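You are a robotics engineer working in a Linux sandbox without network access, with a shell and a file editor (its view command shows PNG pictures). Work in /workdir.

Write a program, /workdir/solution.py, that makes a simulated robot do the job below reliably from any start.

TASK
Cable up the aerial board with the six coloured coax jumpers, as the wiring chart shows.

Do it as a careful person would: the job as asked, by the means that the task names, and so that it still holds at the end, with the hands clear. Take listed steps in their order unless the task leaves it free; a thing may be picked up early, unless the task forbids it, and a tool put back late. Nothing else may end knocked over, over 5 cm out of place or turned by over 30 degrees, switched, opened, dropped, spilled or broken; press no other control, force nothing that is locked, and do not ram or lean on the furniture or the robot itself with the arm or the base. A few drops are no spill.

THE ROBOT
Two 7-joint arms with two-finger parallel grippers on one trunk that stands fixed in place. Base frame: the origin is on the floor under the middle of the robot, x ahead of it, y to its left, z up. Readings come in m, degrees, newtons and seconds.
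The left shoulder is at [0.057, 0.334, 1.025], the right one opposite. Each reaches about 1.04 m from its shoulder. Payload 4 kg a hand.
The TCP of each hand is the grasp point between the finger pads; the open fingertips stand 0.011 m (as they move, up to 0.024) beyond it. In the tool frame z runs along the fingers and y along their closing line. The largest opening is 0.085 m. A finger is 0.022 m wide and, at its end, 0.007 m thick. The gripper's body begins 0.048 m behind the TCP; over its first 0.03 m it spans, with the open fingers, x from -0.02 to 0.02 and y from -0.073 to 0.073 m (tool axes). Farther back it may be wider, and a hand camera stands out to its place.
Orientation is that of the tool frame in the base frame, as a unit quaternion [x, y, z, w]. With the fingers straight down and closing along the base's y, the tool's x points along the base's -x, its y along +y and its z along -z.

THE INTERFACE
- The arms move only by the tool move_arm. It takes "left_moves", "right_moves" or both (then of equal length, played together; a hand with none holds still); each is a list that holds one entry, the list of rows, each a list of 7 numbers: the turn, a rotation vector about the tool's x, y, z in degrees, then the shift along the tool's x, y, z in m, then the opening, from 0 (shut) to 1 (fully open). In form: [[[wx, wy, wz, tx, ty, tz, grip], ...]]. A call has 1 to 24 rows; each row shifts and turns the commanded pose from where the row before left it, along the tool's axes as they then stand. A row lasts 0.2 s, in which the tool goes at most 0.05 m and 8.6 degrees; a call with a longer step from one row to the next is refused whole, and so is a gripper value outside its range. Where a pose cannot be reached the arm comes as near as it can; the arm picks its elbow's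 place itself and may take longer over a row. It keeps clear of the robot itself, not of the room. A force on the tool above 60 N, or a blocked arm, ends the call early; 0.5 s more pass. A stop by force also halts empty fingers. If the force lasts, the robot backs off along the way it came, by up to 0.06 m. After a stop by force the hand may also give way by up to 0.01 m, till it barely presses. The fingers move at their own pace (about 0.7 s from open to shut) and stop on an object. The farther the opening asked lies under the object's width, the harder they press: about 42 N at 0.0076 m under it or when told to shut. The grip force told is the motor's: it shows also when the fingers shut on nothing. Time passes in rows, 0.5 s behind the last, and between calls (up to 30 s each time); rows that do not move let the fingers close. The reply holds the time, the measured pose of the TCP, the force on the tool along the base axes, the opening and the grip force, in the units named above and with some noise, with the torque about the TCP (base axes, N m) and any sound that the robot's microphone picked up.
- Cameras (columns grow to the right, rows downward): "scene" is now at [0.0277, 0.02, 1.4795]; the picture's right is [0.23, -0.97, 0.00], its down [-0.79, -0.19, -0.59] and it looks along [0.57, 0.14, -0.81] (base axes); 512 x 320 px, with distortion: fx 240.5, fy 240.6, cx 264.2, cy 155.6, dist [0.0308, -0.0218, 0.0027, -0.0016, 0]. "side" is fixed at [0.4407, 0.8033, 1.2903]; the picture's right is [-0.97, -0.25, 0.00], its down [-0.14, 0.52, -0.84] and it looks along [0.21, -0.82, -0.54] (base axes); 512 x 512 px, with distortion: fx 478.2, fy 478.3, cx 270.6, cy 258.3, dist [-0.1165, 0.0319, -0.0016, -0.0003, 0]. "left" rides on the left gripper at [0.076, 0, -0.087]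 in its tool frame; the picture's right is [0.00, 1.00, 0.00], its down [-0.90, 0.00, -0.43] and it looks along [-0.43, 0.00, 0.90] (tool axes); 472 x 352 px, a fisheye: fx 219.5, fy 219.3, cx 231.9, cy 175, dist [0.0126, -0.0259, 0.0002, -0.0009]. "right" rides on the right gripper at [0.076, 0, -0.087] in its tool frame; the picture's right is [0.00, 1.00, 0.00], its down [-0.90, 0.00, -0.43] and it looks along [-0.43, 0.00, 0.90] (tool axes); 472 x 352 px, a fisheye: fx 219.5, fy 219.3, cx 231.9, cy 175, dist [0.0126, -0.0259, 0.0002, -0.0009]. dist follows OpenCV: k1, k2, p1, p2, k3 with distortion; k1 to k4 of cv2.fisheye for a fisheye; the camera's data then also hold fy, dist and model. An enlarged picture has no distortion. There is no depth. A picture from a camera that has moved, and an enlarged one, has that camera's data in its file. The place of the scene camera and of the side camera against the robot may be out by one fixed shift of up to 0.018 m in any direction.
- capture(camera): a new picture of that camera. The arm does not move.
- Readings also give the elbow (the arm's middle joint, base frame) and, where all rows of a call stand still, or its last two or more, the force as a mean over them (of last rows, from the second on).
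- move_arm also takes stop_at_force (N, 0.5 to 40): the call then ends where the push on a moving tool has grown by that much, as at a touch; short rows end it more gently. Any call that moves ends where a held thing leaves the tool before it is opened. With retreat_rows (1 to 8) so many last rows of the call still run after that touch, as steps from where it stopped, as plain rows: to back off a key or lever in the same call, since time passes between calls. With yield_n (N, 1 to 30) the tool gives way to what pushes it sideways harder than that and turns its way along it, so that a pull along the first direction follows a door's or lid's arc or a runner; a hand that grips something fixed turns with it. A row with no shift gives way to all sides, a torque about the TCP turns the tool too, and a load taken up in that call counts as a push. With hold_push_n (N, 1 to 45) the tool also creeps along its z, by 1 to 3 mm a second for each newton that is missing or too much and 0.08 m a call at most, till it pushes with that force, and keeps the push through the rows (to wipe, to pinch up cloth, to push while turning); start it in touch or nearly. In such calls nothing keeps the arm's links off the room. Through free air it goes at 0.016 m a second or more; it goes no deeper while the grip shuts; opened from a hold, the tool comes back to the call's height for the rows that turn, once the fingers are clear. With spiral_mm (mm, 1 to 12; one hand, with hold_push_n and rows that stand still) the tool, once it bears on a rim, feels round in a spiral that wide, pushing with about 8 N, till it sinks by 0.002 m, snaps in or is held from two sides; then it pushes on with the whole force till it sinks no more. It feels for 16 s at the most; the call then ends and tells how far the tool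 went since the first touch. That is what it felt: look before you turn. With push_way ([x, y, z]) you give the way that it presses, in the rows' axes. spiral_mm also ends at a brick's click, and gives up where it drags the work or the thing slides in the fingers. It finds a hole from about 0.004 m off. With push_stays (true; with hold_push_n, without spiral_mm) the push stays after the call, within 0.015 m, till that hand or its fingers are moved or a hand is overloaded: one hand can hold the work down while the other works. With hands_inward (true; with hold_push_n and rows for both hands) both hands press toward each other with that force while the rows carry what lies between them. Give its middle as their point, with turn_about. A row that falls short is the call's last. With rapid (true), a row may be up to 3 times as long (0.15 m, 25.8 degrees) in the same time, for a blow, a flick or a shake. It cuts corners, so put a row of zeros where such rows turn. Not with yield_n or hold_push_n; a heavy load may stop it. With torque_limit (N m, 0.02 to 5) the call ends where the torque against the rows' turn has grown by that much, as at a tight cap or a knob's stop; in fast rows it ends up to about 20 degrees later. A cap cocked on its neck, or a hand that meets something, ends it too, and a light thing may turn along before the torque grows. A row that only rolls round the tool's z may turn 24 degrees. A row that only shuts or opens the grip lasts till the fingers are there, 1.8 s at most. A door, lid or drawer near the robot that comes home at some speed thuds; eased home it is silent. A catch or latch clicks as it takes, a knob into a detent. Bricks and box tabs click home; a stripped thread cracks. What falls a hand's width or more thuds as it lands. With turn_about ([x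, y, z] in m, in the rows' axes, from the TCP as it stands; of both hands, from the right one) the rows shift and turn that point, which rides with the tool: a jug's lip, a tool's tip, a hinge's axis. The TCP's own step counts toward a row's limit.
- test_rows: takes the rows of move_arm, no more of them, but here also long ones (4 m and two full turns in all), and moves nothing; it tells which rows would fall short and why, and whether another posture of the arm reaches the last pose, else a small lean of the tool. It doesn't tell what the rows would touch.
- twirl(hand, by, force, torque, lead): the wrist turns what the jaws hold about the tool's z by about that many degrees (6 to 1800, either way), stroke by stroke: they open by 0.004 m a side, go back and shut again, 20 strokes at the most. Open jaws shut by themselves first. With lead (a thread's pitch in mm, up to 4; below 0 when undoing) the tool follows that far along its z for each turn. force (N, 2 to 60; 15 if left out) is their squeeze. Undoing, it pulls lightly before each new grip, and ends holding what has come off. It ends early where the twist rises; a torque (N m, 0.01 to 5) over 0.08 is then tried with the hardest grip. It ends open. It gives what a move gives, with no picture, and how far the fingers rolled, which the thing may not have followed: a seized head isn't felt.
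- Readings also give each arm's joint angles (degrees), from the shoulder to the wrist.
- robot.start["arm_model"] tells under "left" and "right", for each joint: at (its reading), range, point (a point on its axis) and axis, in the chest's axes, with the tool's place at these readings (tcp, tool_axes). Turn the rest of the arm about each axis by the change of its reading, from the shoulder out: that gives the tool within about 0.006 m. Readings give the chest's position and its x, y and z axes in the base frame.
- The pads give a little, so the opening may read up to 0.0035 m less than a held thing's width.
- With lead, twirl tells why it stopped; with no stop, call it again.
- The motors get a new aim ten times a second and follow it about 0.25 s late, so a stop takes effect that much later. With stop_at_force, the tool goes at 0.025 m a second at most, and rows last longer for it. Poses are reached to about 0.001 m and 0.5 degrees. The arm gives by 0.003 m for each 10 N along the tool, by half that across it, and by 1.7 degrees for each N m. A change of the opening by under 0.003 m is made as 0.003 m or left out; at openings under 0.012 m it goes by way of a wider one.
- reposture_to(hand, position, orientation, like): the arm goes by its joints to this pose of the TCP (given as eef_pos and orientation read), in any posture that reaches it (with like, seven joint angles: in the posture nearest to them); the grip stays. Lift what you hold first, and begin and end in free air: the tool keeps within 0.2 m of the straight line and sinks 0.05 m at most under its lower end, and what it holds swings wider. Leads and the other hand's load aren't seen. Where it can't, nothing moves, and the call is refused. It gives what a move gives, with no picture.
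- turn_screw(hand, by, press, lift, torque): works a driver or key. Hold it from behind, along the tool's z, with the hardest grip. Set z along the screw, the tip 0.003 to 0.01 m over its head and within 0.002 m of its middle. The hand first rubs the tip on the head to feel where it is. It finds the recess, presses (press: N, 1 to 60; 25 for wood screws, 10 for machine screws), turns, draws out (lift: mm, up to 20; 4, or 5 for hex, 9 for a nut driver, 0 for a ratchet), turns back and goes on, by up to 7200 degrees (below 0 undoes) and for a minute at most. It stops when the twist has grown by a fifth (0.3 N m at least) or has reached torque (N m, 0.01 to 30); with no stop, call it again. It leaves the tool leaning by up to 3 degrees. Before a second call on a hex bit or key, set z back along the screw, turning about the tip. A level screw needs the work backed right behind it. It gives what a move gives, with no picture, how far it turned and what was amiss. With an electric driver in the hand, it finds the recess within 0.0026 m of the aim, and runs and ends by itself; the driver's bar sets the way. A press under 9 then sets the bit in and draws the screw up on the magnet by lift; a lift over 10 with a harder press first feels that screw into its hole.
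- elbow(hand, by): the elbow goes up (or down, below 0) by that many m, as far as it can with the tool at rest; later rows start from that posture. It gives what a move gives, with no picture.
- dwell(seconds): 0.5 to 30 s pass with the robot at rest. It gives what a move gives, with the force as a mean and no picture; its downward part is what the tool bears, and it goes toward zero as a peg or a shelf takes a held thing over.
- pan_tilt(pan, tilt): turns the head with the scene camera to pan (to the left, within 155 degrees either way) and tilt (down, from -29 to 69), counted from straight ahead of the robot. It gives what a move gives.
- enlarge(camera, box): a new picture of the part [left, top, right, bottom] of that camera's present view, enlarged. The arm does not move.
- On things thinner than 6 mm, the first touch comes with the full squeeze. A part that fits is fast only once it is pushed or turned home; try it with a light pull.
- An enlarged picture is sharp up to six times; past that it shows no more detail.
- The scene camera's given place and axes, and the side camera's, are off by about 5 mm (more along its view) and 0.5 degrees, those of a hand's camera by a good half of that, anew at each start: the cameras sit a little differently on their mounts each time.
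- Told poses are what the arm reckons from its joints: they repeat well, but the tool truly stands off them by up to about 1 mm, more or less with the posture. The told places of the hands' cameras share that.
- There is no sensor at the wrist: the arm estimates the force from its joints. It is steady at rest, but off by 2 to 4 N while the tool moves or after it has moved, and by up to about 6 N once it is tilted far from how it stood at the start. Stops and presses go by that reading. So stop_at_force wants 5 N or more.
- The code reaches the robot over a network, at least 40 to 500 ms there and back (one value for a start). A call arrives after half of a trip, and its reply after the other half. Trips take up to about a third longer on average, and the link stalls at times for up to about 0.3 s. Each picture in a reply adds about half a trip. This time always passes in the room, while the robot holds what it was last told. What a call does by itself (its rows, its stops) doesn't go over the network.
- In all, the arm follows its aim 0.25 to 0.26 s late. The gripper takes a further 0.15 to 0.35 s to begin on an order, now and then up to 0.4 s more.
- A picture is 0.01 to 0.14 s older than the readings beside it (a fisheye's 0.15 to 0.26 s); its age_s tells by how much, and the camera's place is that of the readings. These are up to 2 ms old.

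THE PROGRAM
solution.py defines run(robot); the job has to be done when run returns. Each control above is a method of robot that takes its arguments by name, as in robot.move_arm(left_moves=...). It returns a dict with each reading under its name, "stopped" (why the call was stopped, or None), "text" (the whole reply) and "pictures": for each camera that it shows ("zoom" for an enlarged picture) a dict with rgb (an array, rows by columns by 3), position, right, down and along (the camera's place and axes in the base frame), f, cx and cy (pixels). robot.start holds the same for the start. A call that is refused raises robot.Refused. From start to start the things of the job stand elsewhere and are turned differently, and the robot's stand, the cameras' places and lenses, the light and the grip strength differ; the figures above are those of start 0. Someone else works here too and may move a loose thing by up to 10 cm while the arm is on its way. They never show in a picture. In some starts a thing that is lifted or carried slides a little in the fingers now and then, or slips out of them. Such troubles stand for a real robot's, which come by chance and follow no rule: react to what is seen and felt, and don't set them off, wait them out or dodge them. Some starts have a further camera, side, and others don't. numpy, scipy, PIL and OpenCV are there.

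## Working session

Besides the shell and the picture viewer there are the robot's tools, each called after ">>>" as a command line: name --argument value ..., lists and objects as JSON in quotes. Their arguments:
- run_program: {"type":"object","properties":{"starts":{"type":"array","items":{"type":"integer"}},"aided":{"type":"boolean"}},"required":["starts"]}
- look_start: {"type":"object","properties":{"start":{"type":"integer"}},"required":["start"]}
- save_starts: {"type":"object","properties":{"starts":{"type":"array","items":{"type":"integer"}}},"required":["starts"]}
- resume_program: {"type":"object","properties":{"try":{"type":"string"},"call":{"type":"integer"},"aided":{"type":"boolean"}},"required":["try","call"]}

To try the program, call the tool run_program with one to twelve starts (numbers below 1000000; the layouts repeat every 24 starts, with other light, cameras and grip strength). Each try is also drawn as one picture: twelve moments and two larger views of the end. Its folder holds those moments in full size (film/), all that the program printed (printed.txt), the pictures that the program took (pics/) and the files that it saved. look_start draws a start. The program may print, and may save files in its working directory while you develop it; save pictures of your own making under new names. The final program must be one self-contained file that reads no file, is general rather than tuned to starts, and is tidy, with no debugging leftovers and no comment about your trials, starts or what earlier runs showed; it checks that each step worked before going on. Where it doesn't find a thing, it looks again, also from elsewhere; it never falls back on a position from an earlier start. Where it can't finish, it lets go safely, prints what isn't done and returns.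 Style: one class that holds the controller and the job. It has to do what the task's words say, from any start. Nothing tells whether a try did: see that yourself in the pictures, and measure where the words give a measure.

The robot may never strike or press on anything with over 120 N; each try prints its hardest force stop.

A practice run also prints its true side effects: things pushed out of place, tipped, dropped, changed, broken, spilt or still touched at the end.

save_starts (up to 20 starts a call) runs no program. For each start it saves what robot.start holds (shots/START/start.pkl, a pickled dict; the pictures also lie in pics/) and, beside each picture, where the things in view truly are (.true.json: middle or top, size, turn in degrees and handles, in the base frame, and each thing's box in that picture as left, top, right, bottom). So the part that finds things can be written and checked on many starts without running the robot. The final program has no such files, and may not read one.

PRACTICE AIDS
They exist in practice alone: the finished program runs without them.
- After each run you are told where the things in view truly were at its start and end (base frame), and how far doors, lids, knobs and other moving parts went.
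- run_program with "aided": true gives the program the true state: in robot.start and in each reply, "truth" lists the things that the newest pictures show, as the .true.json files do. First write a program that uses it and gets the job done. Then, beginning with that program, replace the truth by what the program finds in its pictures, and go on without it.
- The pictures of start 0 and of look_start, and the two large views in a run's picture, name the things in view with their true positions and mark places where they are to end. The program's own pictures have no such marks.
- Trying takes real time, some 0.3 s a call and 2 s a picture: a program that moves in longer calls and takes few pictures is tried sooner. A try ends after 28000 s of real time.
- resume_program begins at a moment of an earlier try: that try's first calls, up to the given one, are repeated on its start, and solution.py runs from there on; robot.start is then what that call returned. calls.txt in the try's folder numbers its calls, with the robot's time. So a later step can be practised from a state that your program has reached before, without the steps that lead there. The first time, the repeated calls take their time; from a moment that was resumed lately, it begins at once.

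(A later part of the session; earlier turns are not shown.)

```bash
cd /workdir; cat src/d_arm.py; sed -n 1,330p src/e_job.py
```

```text
# ---------------------------------------------------------------- arms

def shoulder(hand):
    return np.array([0.06, 0.335 * SIDE[hand], 1.025])


def stretch(hand, position, axes):
    """The distance from shoulder to wrist for tool poses."""
    return np.linalg.norm(position - HAND * axes[..., 2] - shoulder(hand), axis=-1)


def joint_senses(hand):
    return np.array([-SIDE[hand], 1, SIDE[hand], 1, SIDE[hand], 1, SIDE[hand]])


def tool_pose(hand, joints):
    q = joints * joint_senses(hand)
    upper = Rotation.from_euler("ZYZ", q[:3], degrees=True).as_matrix()
    fore = upper @ turn([0, 1, 0], q[3])
    axes = fore @ Rotation.from_euler("ZYZ", q[4:], degrees=True).as_matrix() @ HALF_TURN
    return shoulder(hand) + UPPER_ARM * upper[:, 2] + FOREARM * fore[:, 2] + HAND * axes[:, 2], axes


def true_pose(hand, joints, joint_errors, position, axes):
    """Where something that rides on a tool truly is, if the arm's joint readings are out by so much (rad)."""
    told, true = tool_pose(hand, joints), tool_pose(hand, joints + np.degrees(joint_errors))
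    spin = true[1] @ told[1].T
    return true[0] + spin @ (position - told[0]), spin @ axes


def postures(hand, position, axes):
    """(discomfort, joint angles) of the arm's postures for a tool pose, the most comfortable first."""
    span = position - HAND * axes[:, 2] - shoulder(hand)
    reach = np.linalg.norm(span)
    if not 0.28 < reach < 0.731:
        return []
    out = span / reach
    along = (UPPER_ARM ** 2 - FOREARM ** 2 + reach ** 2) / (2 * reach)
    sideways = unit(np.cross(UP, out))
    swivel = np.radians(np.arange(-21.0, 61, 4))
    bend = np.cos(swivel)[:, None] * np.cross(out, sideways) + SIDE[hand] * np.sin(swivel)[:, None] * sideways
    elbow = along * out + np.sqrt(UPPER_ARM ** 2 - along ** 2) * bend
    hinge = unit(np.cross(elbow, span - elbow))
    upper, fore = (np.stack([np.cross(hinge, z), hinge, z], -1) for z in (unit(elbow), unit(span - elbow)))
    first = Rotation.from_matrix(upper).as_euler("ZYZ", degrees=True)
    first = np.where(np.abs(first[:, :1]) > 100, first * [1, -1, 1] + [180, 0, 180], first)
    last = Rotation.from_matrix(fore.transpose(0, 2, 1) @ (axes * [-1, -1, 1])).as_euler("ZYZ", degrees=True)
    joints = np.column_stack([first, np.full(len(swivel), angle(elbow[0], span - elbow[0])), last])
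    joints = (joints * joint_senses(hand) + 180) % 360 - 180
    room = ([175, 126, 175, 145, 175, 117, 175] - np.abs(joints)).min(1)
    cost = (((swivel - 0.15) / 0.7) ** 2 + (np.maximum(35 - joints[:, 5], 0) / 20) ** 2
            + (np.maximum(35 - room, 0) / 20) ** 2 + (joints[:, 6] / 250) ** 2)
    return [(float(cost[k]), joints[k]) for k in np.argsort(cost) if room[k] > 8]


def gripper_points(gap):
    """Points on the outside of the gripper, its fittings and the wrist, in the tool frame."""
    h = gap / 2 / MM
    rings = [(11, h, 24), (11, h + 7, 24), (11, h + 9, 12), (13, h + 17, 3), (14, h + 26, -13), (19, h + 42, -28),
             (20, 70, -50), (30, 70, -78), (38, 38, -110), (40, 40, -160), (42, 42, -220)]
    points = [(i * x, j * y, z) for x, y, z in rings for i in (-1, 0, 1) for j in (-1, 1)]
    points += [(i * x, 0, z) for x, _, z in rings[6:] for i in (-1, 1)]
    points += itertools.product((62, 80, 98), (-17, 17), (-82, -122))
    points += itertools.product([-57], (-16, 16), (-76, -120))
    points += itertools.product((62, 92), (-46, 0, 46), (-148, -172))
    return np.array(points) * MM


def without_fingers(view, position, axes, gap):
    """A hand camera's view with its own fingers painted over in a colour that no jumper has."""
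    rgb, points = view.rgb.copy(), gripper_points(gap)[:36]
    for side in (1, -1):
        finger = np.vstack([points[side * points[:, 1] > 0], [[x, side * gap / 2, -0.015] for x in (-0.011, 0.011)]])
        outline = cv2.convexHull(project(view, position + finger @ axes.T).astype(np.int32))
        cv2.fillConvexPoly(rgb, outline, (110, 20, 110))
    return Record(**{**vars(view), "rgb": rgb})


def box(middle, heading, half):
    return Record(middle=np.asarray(middle, float), axes=turn(UP, heading), half=np.asarray(half, float))


def gripper_boxes(position, axes):
    """Boxes round a shut gripper, its fittings and the wrist."""
    parts = [(0, 0, 14, 32, 26), (0, -55, 30, 70, 30), (0, -150, 42, 42, 75),
             (80, -102, 18, 17, 20), (-45, -98, 12, 16, 22), (77, -160, 15, 46, 12)]
    return [Record(middle=position + axes @ [x, 0, z] * MM, axes=axes, half=np.array(half) * MM)
            for x, z, *half in parts]


def clearance(points, boxes):
    """The least distance from sets of points (..., k, 3) to boxes; below zero inside one."""
    least = np.full(points.shape[:-2], np.inf)
    for b in boxes:
        d = np.abs((points - b.middle) @ b.axes) - b.half
        least = np.minimum(least, (np.linalg.norm(np.maximum(d, 0), axis=-1) + np.minimum(d.max(-1), 0)).min(-1))
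    return least


def aloft(hand, position, axes, height):
    """The pose straight above another one, leaning outward as far as the arm's reach asks."""
    position = np.append(position[:2], max(height, position[2]))
    hinge = np.cross(position - shoulder(hand), UP)
    for lean in range(0, 70, 3):
        leaned = turn(hinge, lean) @ axes
        if stretch(hand, position, leaned) < 0.70:
            break
    return position, leaned


def pose_for(middle, axes, grip=GRIP_MIDDLE):
    """The tool pose that puts a point of the tool frame at a place."""
    return middle - axes @ grip, axes


def backed(pose, distance):
    return pose[0] - distance * pose[1][:, 2], pose[1]


def aligned(axes, inner, outer):
    """The least turn of the tool that points a direction of its frame along one of the base frame."""
    return turn(np.cross(axes @ inner, outer), angle(axes @ inner, outer)) @ axes


def hanging_grasps(plug, heading):
    """Ways to take a hanging plug in the grip for plugging: tool positions, tool axes, and how awkward each is."""
    yaw, bank, lean = (a.reshape(-1, 1) for a in np.meshgrid(
        np.arange(-60, 61, 20), np.arange(-30, 31, 10), np.arange(24, 76, 3)))
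    turns = np.hstack([heading + yaw, bank, -lean])
    axes = Rotation.from_euler("ZXY", turns, degrees=True).as_matrix() @ leaning(0, 0)
    x, y, z = np.degrees(plug.axis @ axes).T
    strain = (yaw / 20) ** 2 + (bank / 20) ** 2 + ((lean - 45) / np.where(lean < 45, 4, 25)) ** 2
    awkward = ((np.degrees(np.arctan2(x, z)) - 45) / 4) ** 2 + (y / 12) ** 2 + strain[:, 0]
    return plug.middle - axes @ GRIP_MIDDLE, axes, awkward


def lying_grasps(plug):
    """Ways to pinch a lying plug: tool positions, tool axes, openings, widths held, and how awkward each way is.

    The hand may lean along the plug, roll round it and stand askew to it. The lowest corner of the
    shut fingers comes level with the plug's underside, and the pads bear on the middle of its body
    or, as a last resort, on the cable just behind it. It is best to have the camera on the side of the tip.
    """
    angles = (np.radians(np.linspace(-most, most, count)) for most, count in ((45, 11), (15, 7), (48, 13)))
    lean, roll, skew, flip, tail = (a.reshape(-1, 1) for a in np.meshgrid(*angles, [1, -1], [0, 1]))
    along = Rotation.from_rotvec(skew * UP).apply(plug.axis)
    flat = unit(np.cross(UP, along))
    closing = flat * np.cos(roll) + np.cross(along, flat) * np.sin(roll)
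    down = np.cross(closing, along)
    z = along * np.sin(lean) + down * np.cos(lean)
    axes = np.stack([flip * np.cross(closing, z), flip * closing, z], -1)
    radius, slope, sense = BODY_R * MM, np.tan(np.abs(lean)) + 1e-6, np.where(lean < 0, -1, 1)
    bearing = np.minimum(radius / slope, 0.022 / np.cos(lean) - radius * slope) - radius * slope
    corner = (plug.middle - np.where(tail, 0.033, 0.002) * plug.axis
              + down * (radius - 0.014 * np.abs(np.sin(roll))) - along * sense * bearing / 2)
    position = corner + 0.011 * sense * np.cross(z, closing) - PAD_END * z
    width = np.where(tail, CABLE_WIDTH, PLUG_WIDTH)
    opening = width / np.cos(skew) + 0.022 * np.abs(np.tan(skew)) + 0.008
    awkward = (np.degrees(roll) / 7) ** 2 + (np.degrees(skew) / 14) ** 2 + ((np.degrees(lean) - 12) / 35) ** 2
    return position, axes, opening[:, 0], width[:, 0], (awkward * (1 + 2 * tail) + 9 * tail + flip + 1)[:, 0]


def plug_boxes(plug):
    """Boxes round a lying plug's pin, its body and the start of its cable."""
    return [box(plug.middle + s * MM * plug.axis, heading_of(plug.axis), np.array([length, radius, 0.75 * radius]) * MM)
            for s, length, radius in ((17, 5, PIN_R), (0, COLLAR_END, BODY_R), (-30, 17, SLEEVE_END_R + 0.5))]


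class Cabler:
    """The robot's controller and the job. A step that fails raises RuntimeError."""

    def __init__(self, robot):
        self.robot = robot
        self.now = robot.start
        self.lens = {name: dict(robot.start["pictures"][name], size=robot.start["pictures"][name]["rgb"].shape[1::-1])
                     for name in ("scene", "left", "right")}
        self.errors = {name: np.zeros(13) for name in self.lens}
        self.gains = {name: np.ones(3, np.float32) for name in self.lens}
        self.mount = {}
        for hand in SIDE:
            (position, axes), camera = self.pose(hand), self.as_view(hand, self.lens[hand])
            self.mount[hand] = (axes.T @ (camera.position - position), camera.axes @ axes)
        self.opening = {hand: FULL_GAP for hand in SIDE}
        self.held = {hand: None for hand in SIDE}
        self.board = None
        self.board_top = None
        self.tray = []
        self.seated = set()
        self.popped = False
        self.colour = None
        self.mirages = []
        self.mishaps = []

    # ------------------------------------------------------------ moving

    def joints(self, hand):
        return np.array(self.now[hand + "_joint angles"])

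    def pose(self, hand):
        axes = Rotation.from_quat(self.now[hand + "_orientation"]).as_matrix()
        return true_pose(hand, self.joints(hand), self.errors[hand][6:], self.now[hand + "_eef_pos"], axes)

    def act(self, control, **arguments):
        """Calls a control that gives readings."""
        self.now = getattr(self.robot, control)(**arguments)
        self.popped |= self.heard("pop")
        if self.now["stopped"] and "stop_at_force" not in arguments:
            raise RuntimeError(f"{control} was stopped: {self.now['stopped']}")

    def heard(self, sound):
        return sound in str(self.now.get("heard"))

    def shift(self, goals, speed=0.16, rest=0, **options):
        """Shifts the aim of each hand by what lies between its pose and its goal, on an eased straight line."""
        legs = {}
        for hand, (position, axes) in goals.items():
            here, frame = self.pose(hand)
            legs[hand] = (frame.T @ (position - here), Rotation.from_matrix(frame.T @ axes).as_rotvec())
        count = int(1 + max(max(np.linalg.norm(way) / (0.2 * speed), np.degrees(np.linalg.norm(spin)) / 5.5)
                            for way, spin in legs.values()))
        t = np.linspace(0, 1, count + 1)
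        done = 3 * t ** 2 - 2 * t ** 3
        rows = {}
        for hand, (way, spin) in legs.items():
            part = np.diff(done)[:, None]
            ways = Rotation.from_rotvec(-spin * done[:-1, None]).apply(way)
            steps = np.hstack([np.degrees(spin) * part, ways * part])
            rows[hand + "_moves"] = [[*row, self.opening[hand] / FULL_GAP] for row in steps.tolist() + [[0] * 6] * rest]
        for first in range(0, count + rest, 24):
            self.act("move_arm", **{name: [r[first:first + 24]] for name, r in rows.items()}, **options)
            if self.now["stopped"]:
                break

    def miss(self, goals):
        """How far the hands stand from their goals; a turn counts with a lever of 5 cm."""
        return max(np.linalg.norm(self.pose(hand)[0] - position)
                   + 0.05 * Rotation.from_matrix(self.pose(hand)[1].T @ axes).magnitude()
                   for hand, (position, axes) in goals.items())

    def move(self, goals, within=0.004, speed=0.16, rest=0):
        """Moves hands through free air to {hand: (position, axes)}."""
        for _ in range(3):
            self.shift(goals, speed, rest)
            if self.miss(goals) < within:
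                return
        if self.miss(goals) > max(2 * within, 0.006):
            raise RuntimeError("a hand fell short of its goal")

    def within_reach(self, hand, pose):
        """Whether an arm gets to a pose without a great change of its posture."""
        return any(np.abs(joints - self.joints(hand)).max() < 110 for _, joints in postures(hand, *pose))

    def reposture(self, hand, pose, joints):
        """Goes by the joints to a pose; False if the arm finds no way."""
        try:
            self.act("reposture_to", hand=hand, position=pose[0].tolist(), like=joints.tolist(),
                     orientation=Rotation.from_matrix(pose[1]).as_quat().tolist())
        except self.robot.Refused:
            return False
        return True

    def travel(self, hand, pose):
        """Takes a hand to a pose high above the table, in a comfortable posture; with a jumper, in stages."""
        choices = [joints for _, joints in postures(hand, *pose)]
        if not choices:
            raise RuntimeError(f"the {hand} arm cannot reach its goal")
        if not self.held[hand] and any(self.reposture(hand, pose, joints) for joints in choices[:6]):
            return
        present = self.joints(hand)
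        for joints in np.linspace(present, choices[0], 2 + int(np.abs(choices[0] - present).max() / 75))[1:]:
            if not self.reposture(hand, tool_pose(hand, joints), joints):
                self.move({hand: tool_pose(hand, joints)}, 0.02, speed=0.1)

    def grip(self, hand, opening):
        """Opens or shuts the fingers and gives the gap that they reach."""
        self.opening[hand] = opening
        self.act("move_arm", **{hand + "_moves": [[[0] * 6 + [opening / FULL_GAP]] * 3]})
        return self.now[hand + "_finger_gap"]

    def park(self, hand):
        """Takes a hand up and out to its side, clear of the board and of the scene camera's view."""
        position, axes = self.pose(hand)
        if position[2] < ALOFT_Z - 0.02:
            self.move({hand: aloft(hand, position, axes, ALOFT_Z)}, 0.02)
        place = np.array([0.47, 0.42 * SIDE[hand], 1.12])
        if np.linalg.norm(position - place) > 0.02:
            choices = [turn(UP, -SIDE[hand] * heading) @ leaning(-90 * SIDE[hand], 0) for heading in (0, 90, 180)]
            roll = self.joints(hand)[6]
            axes = min(choices, key=lambda a: abs(postures(hand, place, a)[0][1][6] - roll))
            self.travel(hand, (place, axes))

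    def park_both(self):
        for hand in sorted(SIDE, key=lambda hand: -self.pose(hand)[0][2]):
            self.park(hand)

    def dislike(self, positions, axes, reach):
        """A cost for tool poses that are like those in which a step has failed."""
        return sum(10 * np.exp(-(Rotation.from_matrix(frame.T @ axes).magnitude() / 0.35) ** 2
                               - ((positions - place) ** 2).sum(1) / reach ** 2) for place, frame in self.mishaps)

    # ------------------------------------------------------------ looking

    def as_view(self, camera, picture):
        return Record(camera=camera, joints=self.joints(camera) if camera in SIDE else None, rgb=picture["rgb"],
                      position=np.array(picture["position"]), f=picture["f"],
                      axes=np.array([picture[k] for k in ("right", "down", "along")]),
                      centre=np.array([picture["cx"], picture["cy"]]))

    def raw_look(self, camera, point, width):
        """An enlarged picture of so many metres round a point, with the camera's place as it is told."""
        lens = self.lens[camera]
        if camera == "scene":
            eye, frame = lens["position"], self.as_view(camera, lens).axes
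        else:
            position, axes = self.pose(camera)
            eye, frame = position + axes @ self.mount[camera][0], self.mount[camera][1] @ axes.T
        ray = frame @ (point - eye)
        off = np.arctan2(np.hypot(*ray[:2]), ray[2])
        pixel = lens["f"] * unit(ray[:2]) * (np.tan(off) if camera == "scene" else off) + [lens["cx"], lens["cy"]]
        size = np.array(lens["size"])
        half = lens["f"] * width / 2 / (ray[2] if camera == "scene" else np.linalg.norm(ray))
        half = np.minimum(half * (size / size[0] if camera == "scene" else 1), size / 2)
        pixel = np.clip(pixel, half, size - half)
        reply = self.robot.enlarge(camera=camera, box=[int(round(v)) for v in (*(pixel - half), *(pixel + half))])
        return self.as_view(camera, reply["pictures"]["zoom"])

    def look(self, camera, point, width):
        view = corrected(self.raw_look(camera, point, width), self.errors[camera])
        view.rgb = view.rgb * self.gains[camera]
        return view

    def hover(self, hand, point, axes, distance):
        """Takes a hand to where its camera looks at a point from a distance; False if that is out of reach."""
        offset, frame = self.mount[hand]
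        position = point - axes @ (distance * frame[2] + offset)
        if not postures(hand, position, axes):
            return False
        self.travel(hand, (position, axes))
        self.act("dwell", seconds=0.5)
        return True

    def look_past_fingers(self, hand, point, width):
        return without_fingers(self.look(hand, point, width), *self.pose(hand), self.now[hand + "_finger_gap"])

    def table_tiles(self):
        """The middles of six scene pictures that cover the table within the arms' reach."""
        y = 0.03 if self.board is None else self.board[1] + 0.02
        return [np.array([x, y + dy, TABLE_Z]) for x in (0.57, 0.82) for dy in (0.31, 0.0, -0.31)]

    # ------------------------------------------------------------ the board

    def survey(self, pan):
        """Finds the board and the tray, and sets the cameras and the arms right by the board's sockets."""
        self.errors = {name: np.zeros(13) for name in self.lens}
        self.park_both()
        self.act("pan_tilt", pan=pan, tilt=47)
        self.lens["scene"].update(self.robot.capture(camera="scene")["pictures"]["scene"])
        tiles = [self.raw_look("scene", tile, 0.42) for tile in self.table_tiles()]
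        guess = np.array([0.65, 0.03, TABLE_Z + SOCKET_HEIGHT, 0])
        self.board, fit = match_board(tiles, guess, (0.17, 0.22), np.arange(-30, 30.5))
        if fit < 3.5:
            raise RuntimeError("the aerial board was not found")
        middle, close = socket_places(self.board).mean(0), []
        for hand, side in SIDE.items():
            for axes in (leaning(0, 30), leaning(-60 * side, 30) @ HALF_TURN, leaning(-35 * side, 8),
                         leaning(-90 * side, 12), leaning(-75 * side, 38)):
                if self.hover(hand, middle, axes, 0.27):
                    close.append(self.raw_look(hand, middle, 0.33))
            self.park(hand)
        guesses = [match_board([view], self.board, (0.04, 0.04), np.arange(-2, 2.5))[0] for view in close]
        self.adjust(tiles + close, [self.board] * len(tiles) + guesses, 0.005)
        self.adjust(tiles + close, [self.board] * len(tiles + close), 0.002)
        for camera, error in self.errors.items():
            views = [corrected(view, error) for view in tiles + close if view.camera == camera]
            self.gains[camera] = colour_gains(views, self.board)
        view = self.look("scene", middle, 0.46)
        if len(spot_mouths(view, socket_places(self.board), 0.003)) < 8:
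            raise RuntimeError("the aerial board has moved")
        self.board_top = top_view(view, self.board)
        self.tray = self.tray_boxes([view for _, view in self.table_views(near=False)])

    def adjust(self, views, guesses, reach):
        """Fits the board's pose and the errors of cameras and arms to the socket mouths in all views."""
        seen = []
        for view, guess in zip(views, guesses):
            mouths = spot_mouths(corrected(view, self.errors[view.camera]), socket_places(guess), reach)
            if mouths:
                seen.append((view, list(mouths), np.array(list(mouths.values()))))

        def unpack(x):
            return x[:4], dict(zip(self.errors, x[4:].reshape(-1, 13)))

        def misfits(board, errors):
            return [(project(corrected(view, errors[view.camera]), socket_places(board)[index]) - pixels)
                    * pixel_size(view, socket_places(board).mean(0)) / MM for view, index, pixels in seen]

        def residuals(x):
            board, errors = unpack(x)
            priors = [error * np.repeat([25, 60], [6, 7]) for error in errors.values()]
            return np.concatenate([m.ravel() for m in misfits(board, errors)] + priors)

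        start = np.concatenate([self.board, *self.errors.values()])
        board, errors = unpack(least_squares(residuals, start, loss="soft_l1", f_scale=0.4,
                                             x_scale=[MM] * 3 + [0.3] + [MM] * 39).x)
        for camera in errors:
            good = [(np.hypot(*m.T) < 1).sum() for m, s in zip(misfits(board, errors), seen) if s[0].camera == camera]
            if sum(good) < (8 if camera == "scene" else 16):
                raise RuntimeError(f"the {camera} camera saw too few sockets")
        self.board, self.errors = board, errors

    def follow_board(self, cameras):
        """Looks whether the board still lies where it did, and notes its new place if not."""
        places = socket_places(self.board)
        likeness, board = max((match_top(self.look(camera, places.mean(0), 0.6), self.board_top, self.board)
                               for camera in cameras), key=lambda match: match[0])
        if likeness > 0.33 and np.linalg.norm(socket_places(board) - places, axis=1).max() > 0.005:
            self.board = board

    def socket(self, name):
        return socket_places(self.board)[list(SOCKETS).index(name)]

    def table_z(self):
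        return self.board[2] - SOCKET_HEIGHT

    def fixtures(self):
        """Boxes round the base plate, the two rows of modules and the tray."""
        spans = [((-67, 137), (-188, 161), -30), ((-53, 14), (-172, 157), -8), ((60, 135), (-181, 154), -8)]
        return [box(self.board[:3] + turn(UP, self.board[3]) @ [np.mean(x), np.mean(y), top - 50] * MM, self.board[3],
                    np.array([np.ptp(x) / 2, np.ptp(y) / 2, 50]) * MM) for x, y, top in spans] + self.tray

    def over_board(self, point):
        return clearance(np.append(point[:2], self.table_z())[None], self.fixtures()[:1]) < 0.01

    def tray_boxes(self, views):
        """The blue tray: the ground on which both its foot and its rim lie within its outline."""
        step, rim, inside = 2 * MM, 0.047, []
        for height in (0, rim):
            grid = plane_grid(np.array([0.75, 0.1, self.table_z() + height]), level(0), level(90), (0.35, 0.6), step)
            blue = np.any([(sample(colour_maps(v.rgb, "blue")[0], project(v, grid)) > 0.3)
                           & in_picture(v, project(v, grid)) for v in views], 0).astype(np.uint8)
            blobs, _ = cv2.findContours(cv2.dilate(blue, np.ones((2, 2))), cv2.RETR_EXTERNAL, cv2.CHAIN_APPROX_SIMPLE)
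            if not blobs:
                return []
            inside.append(cv2.fillConvexPoly(0 * blue, cv2.convexHull(max(blobs, key=cv2.contourArea)), 1))
        ground = grid[(inside[0] & inside[1]) > 0]
        if len(ground) * step ** 2 < 0.012:
            return []
        middle, size, heading = cv2.minAreaRect(ground[:, :2].astype(np.float32))
        return [box([*middle, self.table_z()], heading, [size[0] / 2, size[1] / 2, rim])]

    def cable_boxes(self):
        """The room that the jumpers on the board take up."""
        ends = [(self.socket(back), self.socket(front)) for back, front, _ in WIRING.values() if back in self.seated]
        return [box((a + b) / 2, heading_of(a - b), [np.linalg.norm(a - b) / 2 + 0.01, 0.012, 0.12]) for a, b in ends]

    # ------------------------------------------------------------ picking a jumper up

    def lying_plugs(self, view, middle, half, count, least, expected=()):
        """Plugs of the present colour that lie on the table round a point, or where they are expected."""
        middle = np.append(middle[:2], self.table_z() + BODY_R * MM)
        guesses = plug_candidates(view, self.colour, middle, level(0), level(90), half,
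                                  level(np.arange(0.0, 360, 10)), count)
        plugs = [fit_plug([view], self.colour, guess, 2 * MM * level(np.array([0, 90])), 0.1 * UP, blurs=(0.8, 0.4))
                 for guess in [*expected, *(guess for guess in guesses if guess.score > least - 0.05)]]
        return [plug for plug in plugs if plug.score > least]

    def table_views(self, near):
        """Each tile of the table with a view of it, from the scene camera or, near, from a hand's."""
        if not near:
            return [(tile, self.look("scene", tile, 0.42)) for tile in self.table_tiles()]
        views = []
        for hand, side in SIDE.items():
            for tile in sorted(self.table_tiles(), key=lambda tile: -side * tile[1])[:4]:
                heading = heading_of(tile - shoulder(hand))
                if self.hover(hand, tile - 0.1 * level(heading), leaning(heading, 35) @ HALF_TURN, 0.4):
                    views.append((tile, self.look_past_fingers(hand, tile, 0.42)))
            self.park(hand)
        return views

    def search_table(self):
        """Both plugs of the present jumper, without those that a close look has not borne out."""
        for near in (False, True):
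            plugs = [plug for tile, view in self.table_views(near)
                     for plug in self.lying_plugs(view, tile, (0.17, 0.2), 5, LEAST_FIT[self.colour])
                     if clearance(plug.middle[None], self.fixtures()) > 0
                     and all(np.linalg.norm(plug.middle - mirage) > 0.015 for mirage in self.mirages)]
            if plugs:
                return distinct(plugs)[:2]
        self.mirages = []
        raise RuntimeError("the jumper was not found")

    def plan_grasp(self, plugs, others, hands, like=None):
        """The best way for one of the hands to take one of the lying plugs."""
        best = None
        for plug in plugs:
            positions, axes, openings, widths, awkward = lying_grasps(plug)
```

```bash
cd /workdir; sed -n 330,829p src/e_job.py
```

```text
            positions, axes, openings, widths, awkward = lying_grasps(plug)
            outline = gripper_points(0) + openings[:, None, None] * (gripper_points(1) - gripper_points(0))
            points = positions[:, None] + outline @ axes.transpose(0, 2, 1)
            way = points[:, None] - np.array([0, 0.025, 0.05])[:, None, None] * axes[:, None, None, :, 2]
            loose = [b for p in others if np.linalg.norm(p.middle - plug.middle) > 0.012 for b in plug_boxes(p)]
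            room = np.minimum(clearance(way, self.fixtures()).min(1), points[:, 18:, 2].min(1) - self.table_z())
            awkward = (awkward + self.dislike(positions, axes, 0.03) + np.maximum(0.010 - room, 0) / 0.002
                       + np.maximum(0.006 - clearance(way, self.cable_boxes()).min(1), 0) / 0.002
                       + np.maximum(0.003 - clearance(points, loose), 0) / 0.0004)
            if like is not None:
                awkward = awkward + np.degrees(Rotation.from_matrix(like.T @ axes).magnitude()) / 10
            for hand in hands:
                reach = np.maximum(*(stretch(hand, positions - d * axes[:, :, 2], axes) for d in (0, 0.05)))
                costs = (awkward + np.maximum(reach - 0.70, 0) / 0.015 + 2 * (hand == "right" and self.order_matters())
                         + np.where((room > 0.002) & (reach < 0.729), 0, np.inf))
                for k in np.argsort(costs)[:80]:
                    cost = costs[k] + min([c for c, _ in postures(hand, positions[k], axes[k])], default=np.inf)
                    if cost < (best.cost if best else np.inf):
                        best = Record(cost=cost, hand=hand, plug=plug, pose=(positions[k], axes[k]),
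                                      opening=openings[k], width=widths[k])
        if best is None:
            raise RuntimeError("no hand can get at the jumper")
        return best

    def pick_up(self):
        """Takes the present jumper off the table by one plug."""
        self.park_both()
        self.follow_board(["scene"])
        plugs = self.search_table()
        grasp = self.plan_grasp(plugs, plugs, SIDE)
        hand = grasp.hand
        self.grip(hand, NARROW_GAP)
        self.travel(hand, aloft(hand, *backed(grasp.pose, 0.05), ALOFT_Z))
        for _ in range(3):
            self.move({hand: backed(grasp.pose, 0.05)}, rest=2)
            expected = grasp.plug
            near = self.lying_plugs(self.look(hand, expected.middle, 0.13), expected.middle, 0.035, 4, 0.24, [expected])
            if not near:
                self.mirages.append(expected.middle)
                raise RuntimeError("the plug no longer lies where it was seen")
            plug = max(near, key=lambda p: p.score + 0.05 * p.axis @ expected.axis
                       - 5 * np.linalg.norm(p.middle - expected.middle))
            grasp = self.plan_grasp([plug], distinct(near + plugs), [hand], grasp.pose[1])
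            if self.miss({hand: backed(grasp.pose, 0.05)}) < 0.015:
                break
        self.grip(hand, grasp.opening)
        self.move({hand: backed(grasp.pose, 0.018)}, 0.0015)
        self.shift({hand: (grasp.pose[0] - 0.002 * UP, grasp.pose[1])}, stop_at_force=20)
        if self.miss({hand: grasp.pose}) > 0.005:
            raise RuntimeError("the fingers met something on their way to the plug")
        self.take(hand, grasp.plug, grasp.width)
        self.move({hand: backed(self.pose(hand), 0.04)}, speed=0.08)
        self.move({hand: aloft(hand, *self.pose(hand), CARRY_Z)}, 0.01, speed=0.11)

    def take(self, hand, plug, width=PLUG_WIDTH):
        """Shuts the fingers on a plug or its cable, and notes where the plug lies from them."""
        position, axes = self.pose(hand)
        opening = self.opening[hand]
        if abs(self.grip(hand, 0.0) - width) > 0.003:
            self.grip(hand, opening)
            raise RuntimeError("the fingers did not shut on the jumper")
        flat = np.array([1.0, 0.0, 1.0])
        self.held[hand] = Record(middle=flat * (axes.T @ (plug.middle - position)),
                                 axis=unit(flat * (axes.T @ plug.axis)), firm=False)

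    # ------------------------------------------------------------ from hand to hand

    def heading(self, hand):
        """Where a hand's fingers lean when it plugs: from the side at the back row, from the front otherwise."""
        return self.board[3] - (80 * SIDE[hand] if hand == WIRING[self.colour][2] else 0)

    def held_plug(self, hand):
        position, axes = self.pose(hand)
        return Record(middle=position + axes @ self.held[hand].middle, axis=axes @ self.held[hand].axis)

    def tip_down(self, hand, heading, lean):
        """The axes of a hand that leans toward a heading, rolled so that its plug points down rather than up."""
        return leaning(np.clip(heading, -80, 80), lean) @ (HALF_TURN if self.held[hand].axis[0] < 0 else np.eye(3))

    def hanging_pose(self, hand):
        """The pose in which a hand lets its jumper's other plug hang at the station."""
        held = self.held[hand]
        axes = self.tip_down(hand, self.heading(hand), 35 if held.axis[0] > 0 else 45)
        drop = np.interp((axes @ held.axis)[2], [-1, -0.7, 0], [0.175, 0.2, 0.235])
        return pose_for(STATION + drop * UP - 0.07 * level(self.heading(hand)), axes, held.middle)

    def hanging_plug(self, hand, expected, half):
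        """The plug that hangs round a point, or None.

        The holder's camera gives a second view if it is on the underside. Otherwise the hand steps aside for one.
        """
        width = 2 * half + 0.06
        views = [self.look_past_fingers(hand, expected, width)]
        if self.held[OTHER[hand]].axis[0] > 0:
            views.append(self.look_past_fingers(OTHER[hand], expected, width))
        else:
            position, axes = self.pose(hand)
            aside = axes[:, 1] * np.sign(axes[:, 1] @ (shoulder(hand) - position))
            self.move({hand: backed((position + 0.07 * aside, axes), 0.03)}, 0.02, speed=0.1, rest=2)
            views.append(self.look_past_fingers(hand, expected, width))
            self.move({hand: (position, axes)}, speed=0.1)
        plug = find_hanging(views, self.colour, expected, half)
        return plug if plug.score > 0.34 else None

    def plan_take(self, hand, plug, holder):
        """The best way to take a hanging plug, clear of its cable and of the other hand at the pose holder."""
        positions, axes, awkward = hanging_grasps(plug, self.heading(hand))
        points = positions[:, None] + gripper_points(WIDE_GAP) @ axes.transpose(0, 2, 1)
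        way = points[:, None] - np.array([0, 0.025, 0.05])[:, None, None] * axes[:, None, None, :, 2]
        room = clearance(way, gripper_boxes(*holder)).min(1)
        top = np.append(0.7 * plug.middle[:2] + 0.3 * holder[0][:2], holder[0][2] + 0.02)
        cable = np.linspace(plug.middle - 0.06 * plug.axis, top, 10)
        slack = clearance((cable - positions[:, None]) @ axes, gripper_boxes(np.zeros(3), np.eye(3))[1:])
        reach = stretch(hand, positions, axes)
        change = np.degrees(Rotation.from_matrix(self.pose(hand)[1].T @ axes).magnitude())
        costs = (awkward + change / 10 + self.dislike(positions, axes, 0.08)
                 + (np.maximum(0.02 - slack, 0) / 0.005) ** 2
                 + (np.maximum(0.03 - room, 0) + np.maximum(reach - 0.70, 0)) / 0.003
                 + np.where((room > 0.012) & (reach < 0.72), 0, np.inf))
        for k in np.argsort(costs)[:60]:
            if self.within_reach(hand, (positions[k], axes[k])):
                return Record(cost=costs[k], pose=(positions[k], axes[k]))
        return Record(cost=np.inf)

    def present(self, hand, plug):
        """Brings both hands nearer to the trunk, if a hand can then get at a slanting plug from a better side."""
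        way = -0.13 * level(0)
        goals = {name: (self.pose(name)[0] + way, self.pose(name)[1]) for name in SIDE}
        nearer = Record(middle=plug.middle + way, axis=plug.axis)
        if (all(self.within_reach(name, goal) for name, goal in goals.items())
                and self.plan_take(hand, nearer, goals[OTHER[hand]]).cost + 1
                < self.plan_take(hand, plug, self.pose(OTHER[hand])).cost):
            self.move(goals, 0.006, speed=0.08)
            return nearer
        return plug

    def take_hanging(self, hand):
        """Takes the plug that hangs from the other hand, in the grip for plugging."""
        holder = OTHER[hand]
        pose = self.hanging_pose(holder)
        if self.miss({holder: pose}) > 0.02:
            self.park(hand)
            self.travel(holder, pose)
        upright, ahead = leaning(self.heading(hand), 45), level(self.heading(hand))
        self.grip(hand, WIDE_GAP)
        self.travel(hand, pose_for(STATION - 0.13 * ahead + 0.05 * UP, upright))
        for aside, up, half in ((0, 0.05, 0.06), (0.05, 0.08, 0.085), (-0.05, 0.02, 0.085), (0, -0.01, 0.085)):
            self.move({hand: pose_for(STATION - 0.12 * ahead + aside * upright[:, 1] + up * UP, upright)}, rest=2)
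            plug = self.hanging_plug(hand, STATION, half)
            if plug:
                break
        else:
            raise RuntimeError("the hanging plug was not found")
        plug = self.present(hand, plug)
        for _ in range(4):
            take = self.plan_take(hand, plug, self.pose(holder))
            if np.isinf(take.cost):
                raise RuntimeError("the plug hangs too close to the other hand")
            self.move({hand: backed(take.pose, 0.05)}, 0.006, speed=0.12, rest=2)
            before, plug = plug, self.hanging_plug(hand, plug.middle, 0.035)
            if plug is None:
                raise RuntimeError("the hanging plug was lost from sight")
            if np.linalg.norm(plug.middle - before.middle) < 0.006 and angle(plug.axis, before.axis) < 10:
                break
        axes, hung = self.pose(hand)[1], plug.middle
        for _ in range(3):
            self.move({hand: pose_for(plug.middle, axes)}, 0.002, speed=0.05, rest=2)
            before, plug = plug, follow_plug(self.look(hand, plug.middle, 0.09), self.colour, plug)
            if plug.score < 0.3:
                plug = self.hanging_plug(hand, before.middle, 0.035) or before
            if np.linalg.norm(plug.middle - hung) > 0.012:
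                raise RuntimeError("the hanging plug gave way before the hand")
            if np.linalg.norm(plug.middle - before.middle) < 0.003:
                break
        self.take(hand, plug)
        self.check_grip(hand)
        if hand == "right" and self.order_matters():
            self.held[holder].firm = False

    def order_matters(self):
        """Whether the left hand should take its plug last. The cable's arch then leans away from the free sockets."""
        return self.colour != list(WIRING)[-1]

    def check_grip(self, hand):
        """Measures how the plug lies in a hand, and whether that grip will do for plugging."""
        position, axes = self.pose(hand)
        plug = self.held_plug(hand)
        plug = fit_held(self.look(hand, plug.middle, 0.07), self.colour, plug, axes)
        middle, axis = axes.T @ (plug.middle - position), axes.T @ plug.axis
        corner = np.array([0.011, 0, PAD_END]) - middle
        slack = 14.5 if self.held[hand].firm else 13
        firm = (plug.score > 0.17 and angle(axis, GRIP_AXIS) < slack and min(corner[0], corner[2]) > -0.001
                and 0.002 < corner @ axis < 0.011 and np.linalg.norm(np.cross(corner, axis)) < 0.007)
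        self.held[hand] = Record(middle=middle, axis=axis, firm=bool(firm))

    def hand_over(self, giver):
        """Lowers the giver's plug ahead of the other hand's, tip down, and leaves it hanging from that hand."""
        keeper = OTHER[giver]
        top, ahead = self.hanging_pose(keeper), level(self.heading(keeper))
        kept = top[0] + top[1] @ self.held[keeper].middle
        axes = self.tip_down(giver, self.heading(giver), np.clip(angle(self.held[giver].axis, UP), 35, 60))
        way = [(0.07, kept + 0.12 * unit(ahead - level(self.heading(giver))) - 0.09 * UP),
               (0.0, kept + 0.1 * ahead - 0.11 * UP), (0.0, STATION + 0.1 * (UP + axes @ self.held[giver].axis))]
        below = self.held_plug(giver).middle[2] < self.held_plug(keeper).middle[2] - 0.1
        for lower, place in way[2 * below:]:
            self.move({keeper: (top[0] - lower * UP, top[1]), giver: pose_for(place, axes, self.held[giver].middle)},
                      0.01, speed=0.1)
        self.held[giver] = None
        self.grip(giver, WIDE_GAP)
        self.move({giver: pose_for(STATION - 0.15 * level(self.heading(giver)) + 0.02 * UP, axes)}, 0.01)

    # ------------------------------------------------------------ plugging

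    def over(self, hand, mouth, height):
        """The pose that holds a hand's plug upright, so high above where it is seated."""
        axes = aligned(leaning(self.heading(hand), 45), self.held[hand].axis, -UP)
        return pose_for(mouth + (SEATED + height) * UP, axes, self.held[hand].middle)

    def waiting_place(self):
        """Where the front plug waits while the back one is worked on: a little short of its own socket."""
        back, front = (self.socket(name) for name in WIRING[self.colour][:2])
        return back + 0.12 * unit(front - back - 0.04 * level(self.board[3]))

    def carry_to_board(self):
        """Brings both plugs level with each other, and then down over their sockets.

        If the front plug is the lower one, it goes round the other hand's fingertips, lest the cable loop round them.
        """
        back, _, back_hand = WIRING[self.colour]
        front_hand = OTHER[back_hand]
        places = {back_hand: self.socket(back), front_hand: self.waiting_place()}
        rise = self.held_plug(back_hand).middle[2] - self.held_plug(front_hand).middle[2]
        ahead = level(self.heading(back_hand))
        gaps = [places[front_hand] - places[back_hand]] if abs(rise) > 0.07 else []
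        if rise > 0.07:
            gaps = [0.11 * ahead - 0.1 * UP, 0.12 * unit(ahead - level(self.heading(front_hand))), *gaps]
        for gap in gaps:
            self.move({back_hand: self.over(back_hand, STATION - gap / 2, 0.04),
                       front_hand: self.over(front_hand, STATION + gap / 2, 0.04)}, 0.01, speed=0.1)
        for heights in ((0.18, 0.2), (0.06, 0.1)):
            self.move({hand: self.over(hand, place, height) for (hand, place), height in zip(places.items(), heights)},
                      0.006, speed=0.11, rest=2)

    def find_mouth(self, hand, name):
        """Takes a hand's plug over a socket and gives the place of its mouth, as the hand's camera shows it."""
        for hidden in (False, True):
            mouth = self.socket(name)
            self.move({hand: self.over(hand, mouth, 0.06)}, speed=0.1, rest=2)
            view = self.look(hand, mouth, 0.07)
            for pixel in spot_mouths(view, [mouth], 0.007).values():
                ray = np.append((pixel - view.centre) / view.f, 1) @ view.axes
                return view.position + ray * (mouth[2] - view.position[2]) / ray[2]
            if not hidden:
                self.raise_hands()
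                self.follow_board(["scene", *SIDE])
                if all(self.held.values()):
                    self.carry_to_board()
        return mouth

    def plug_in(self, hand, name):
        """Seats the held plug in a socket and lets go."""
        mouth = self.find_mouth(hand, name)
        if not any(self.insert(hand, mouth) for _ in range(2)):
            self.held[hand].firm = False
            raise RuntimeError(f"the plug did not click into {name}")
        self.seated.add(name)
        self.held[hand] = None
        self.grip(hand, NARROW_GAP)
        self.withdraw(hand)

    def insert(self, hand, mouth):
        """Measures the grip and presses at one spot after another, till the plug enters. True if it is then fast."""
        self.move({hand: self.over(hand, mouth, 0.025)}, speed=0.08, rest=2)
        self.check_grip(hand)
        if not self.held[hand].firm:
            raise RuntimeError("the plug has shifted in the fingers")
        ahead = level(self.heading(hand))
        for forth, aside in ((0, 0), (-1.8, 0), (1.8, 0), (-3.6, 0), (3.6, 0), (0, 1.6), (0, -1.6)):
            spot = mouth + MM * (forth * ahead + aside * np.cross(UP, ahead))
            self.move({hand: self.over(hand, spot, 0.013)}, 0.0007, speed=0.05)
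            entered, fast = self.press(hand, mouth)
            if entered:
                return fast
        return False

    def press(self, hand, mouth):
        """Presses in stages, harder only while the plug sinks, and tries it with a light pull once it clicks.

        The arm is a spring: the push grows with how far its aim lies below the hand, and it would
        drive the hand away from the shoulder. So the aim also gives way sideways.
        Tells whether the plug has entered the socket, and whether it is fast.
        """
        start = aim = self.pose(hand)[0]
        free = np.array(self.now[hand + "_force"])
        inward, give = level(heading_of(shoulder(hand) - start)), np.zeros(3)
        for count, (stage, highest) in enumerate(PRESS_STAGES):
            way = give - stage * UP + (count > 0) * 0.18 * stage * inward
            self.nudge(hand, way)
            aim = aim + way
            height = self.held_plug(hand).middle[2] - mouth[2] - SEATED
            if self.heard("snap"):
                way = self.pose(hand)[0] + 0.0025 * UP - aim
                self.nudge(hand, way)
                aim = aim + way
                if not self.heard("pop"):
                    return True, True
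                self.popped = False
                break
            if height > highest:
                break
            give = np.clip(0.5 * MM * (self.now[hand + "_force"] - free) * [1, 1, 0], -0.002, 0.002)
        self.nudge(hand, start - aim)
        return count > 1, False

    def nudge(self, hand, way):
        position, axes = self.pose(hand)
        self.shift({hand: (position + way, axes)}, speed=0.02)

    def withdraw(self, hand):
        """Draws an empty hand back along its fingers and then level, and lifts it over a cable that holds it back."""
        position, axes = backed(self.pose(hand), 0.06)
        if stretch(hand, position, axes) < 0.72:
            self.shift({hand: (position, axes)}, stop_at_force=GENTLE + 3)
        ahead = level(heading_of(axes[:, 2]))
        goals = [self.pose(hand)[0] - back * ahead for back in (0.11, 0.07, 0.03)]
        goals = [goal for goal in goals if 0.29 < stretch(hand, goal, axes) < 0.72]
        for _ in range(4 if goals and axes[2, 2] > -0.92 else 0):
            self.shift({hand: (np.append(goals[0][:2], self.pose(hand)[0][2]), axes)}, stop_at_force=GENTLE)
            if not self.now["stopped"]:
                break
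            self.shift({hand: (self.pose(hand)[0] + 0.02 * ahead + 0.035 * UP, axes)}, stop_at_force=GENTLE)

    def unplug(self, hand, name):
        """Draws the present jumper's seated plug again, so that its other plug can be taken anew."""
        other = OTHER[hand]
        if self.held[other]:
            self.move({other: pose_for(self.waiting_place() + 0.11 * UP, self.pose(other)[1], self.held[other].middle)})
        else:
            self.park(other)
        plug = Record(middle=self.socket(name) + SEATED * UP, axis=-UP)
        pose = pose_for(plug.middle, leaning(self.heading(hand), 45))
        outside = backed((pose[0] - 0.11 * level(self.heading(hand)), pose[1]), 0.06)
        self.grip(hand, NARROW_GAP)
        if self.miss({hand: outside}) > 0.03:
            self.park(hand)
            self.travel(hand, aloft(hand, *outside, ALOFT_Z))
            self.move({hand: outside}, 0.01)
        self.move({hand: backed(pose, 0.06)}, speed=0.1)
        self.move({hand: pose}, 0.002, speed=0.04)
        self.take(hand, plug)
        self.seated.discard(name)
        self.nudge(hand, 0.05 * UP)
        self.popped = False
        self.check_grip(hand)
        self.raise_hands()

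    def inspect(self):
        """Looks which socket has lost its plug: with the scene camera and, if that shows none, from both sides."""
        self.park_both()
        self.follow_board(["scene"])
        middle = socket_places(self.board).mean(0)
        for camera in ("scene", *SIDE):
            if camera in SIDE and not self.hover(camera, middle, leaning(-50 * SIDE[camera], 25), 0.4):
                continue
            view = self.look(camera, middle, 0.42)
            lost = {name for colour, ends in WIRING.items() for name in self.seated.intersection(ends)
                    if shows_empty(view, colour, self.socket(name))}
            self.seated -= lost
            self.park_both()
            if lost:
                break
        self.popped = False

    # ------------------------------------------------------------ the job

    def feel_grips(self):
        """Notes which plugs have slid in the fingers or out of them, and opens the hands that are empty."""
        for hand in SIDE:
            gap = self.now[hand + "_finger_gap"]
            if self.held[hand] and gap < 0.0015:
                self.held[hand] = None
                self.grip(hand, NARROW_GAP)
            elif self.held[hand] and gap < PLUG_WIDTH - 0.003:
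                self.held[hand].firm = False

    def raise_hands(self):
        """Takes the hands straight up from the work, as far as the jumper allows."""
        holders = [hand for hand in SIDE if self.held[hand]]
        for hand in SIDE:
            if hand not in holders:
                if self.over_board(self.pose(hand)[0]) or np.linalg.norm(self.pose(hand)[0] - STATION) < 0.2:
                    self.withdraw(hand)
                self.shift({hand: aloft(hand, *self.pose(hand), ALOFT_Z)})
        if holders:
            tethered = WIRING[self.colour][0] in self.seated
            height = self.board[2] + 0.09 if tethered else ALOFT_Z if len(holders) == 2 else CARRY_Z
            rise = height - min(self.pose(hand)[0][2] for hand in holders)
            if rise > 0.01:
                self.shift({hand: aloft(hand, *self.pose(hand), self.pose(hand)[0][2] + rise) for hand in holders}, 0.1)

    def recover(self):
        """After a failed step: notes where it failed and what the hands still hold, and takes them up."""
        self.mishaps += [self.pose(hand) for hand in SIDE if not self.held[hand]]
        self.act("dwell", seconds=0.5)
        self.feel_grips()
        self.raise_hands()

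    def next_step(self):
        """Does what the present jumper needs next, as it lies, hangs or is held."""
        back, front, back_hand = WIRING[self.colour]
        self.feel_grips()
        holders = [hand for hand in SIDE if self.held[hand]]
        loose = [hand for hand in holders if not self.held[hand].firm]
        if front in self.seated:
            self.unplug(OTHER[back_hand], front)
        elif back in self.seated:
            if holders and not loose:
                self.plug_in(OTHER[back_hand], front)
            else:
                self.unplug(back_hand, back)
        elif not holders:
            self.pick_up()
        elif len(holders) == 1:
            self.take_hanging(OTHER[holders[0]])
        elif loose:
            self.hand_over(min(loose, key=lambda hand: self.held_plug(hand).middle[2]))
        else:
            self.carry_to_board()
            self.plug_in(back_hand, back)

    def lay_down(self, hand):
        """Lowers a hanging jumper onto the table, beside the board."""
        self.park(OTHER[hand])
        spot = socket_places(self.board).mean(0) + 0.245 * level(self.board[3] + 90 * SIDE[hand])
        high, low = np.append(spot[:2] + [0.06, 0], CARRY_Z), np.append(spot[:2], self.table_z() + 0.07)
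        axes = self.tip_down(hand, heading_of(spot - shoulder(hand)), 35)
        self.travel(hand, (high, axes))
        self.move({hand: (low, axes)}, 0.01, speed=0.1)

    def let_go(self):
        """Leaves a held jumper hanging from its seated plug, or else on the table."""
        self.feel_grips()
        if all(self.held.values()):
            self.hand_over(min(SIDE, key=lambda hand: self.held_plug(hand).middle[2]))
        for hand in SIDE:
            if self.held[hand] and self.seated.isdisjoint(WIRING[self.colour]):
                self.lay_down(hand)
            self.held[hand] = None
            self.grip(hand, NARROW_GAP)
        self.raise_hands()

    def attempt(self, step, *arguments):
        """Runs a step and tells whether it worked."""
        try:
            step(*arguments)
        except (RuntimeError, ValueError, self.robot.Refused) as trouble:
            print(f"{self.colour + ' jumper' if self.colour else 'Looking round'}: {trouble}")
            return False
        return True

    def connected(self, colour):
        return self.seated.issuperset(WIRING[colour][:2])

    def connect(self, colour):
        """Works on a jumper till both its plugs are seated. False if it has to be given up."""
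        self.colour, self.mirages, self.mishaps = colour, [], []
        failures = 0
        for _ in range(24):
            failures = 0 if self.attempt(self.next_step) else failures + 1
            if failures:
                self.attempt(self.recover)
            if failures % 3 == 2 and not all(self.held.values()) and self.seated.isdisjoint(WIRING[colour]):
                self.attempt(self.let_go)
            if self.connected(colour) and self.popped:
                self.attempt(self.inspect)
            if self.connected(colour):
                return True
            if failures == 7:
                break
        self.attempt(self.let_go)
        return False

    def run(self):
        """Connects the jumpers in their order. One that was given up gets a second turn after the others."""
        if any(self.attempt(self.survey, pan) for pan in (0, 8, -8)):
            given_up = []
            for _ in range(3 * len(WIRING)):
                waiting = [colour for colour in WIRING if not self.connected(colour) and given_up.count(colour) < 2]
                if not waiting:
                    break
                if not self.connect(min(waiting, key=given_up.count)):
                    given_up.append(self.colour)
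        self.attempt(self.park_both)
        for colour, (back, front, _) in WIRING.items():
            if not self.connected(colour):
                print(f"Not done: the {colour} jumper from {back} to {front}.")


def run(robot):
    Cabler(robot).run()
```

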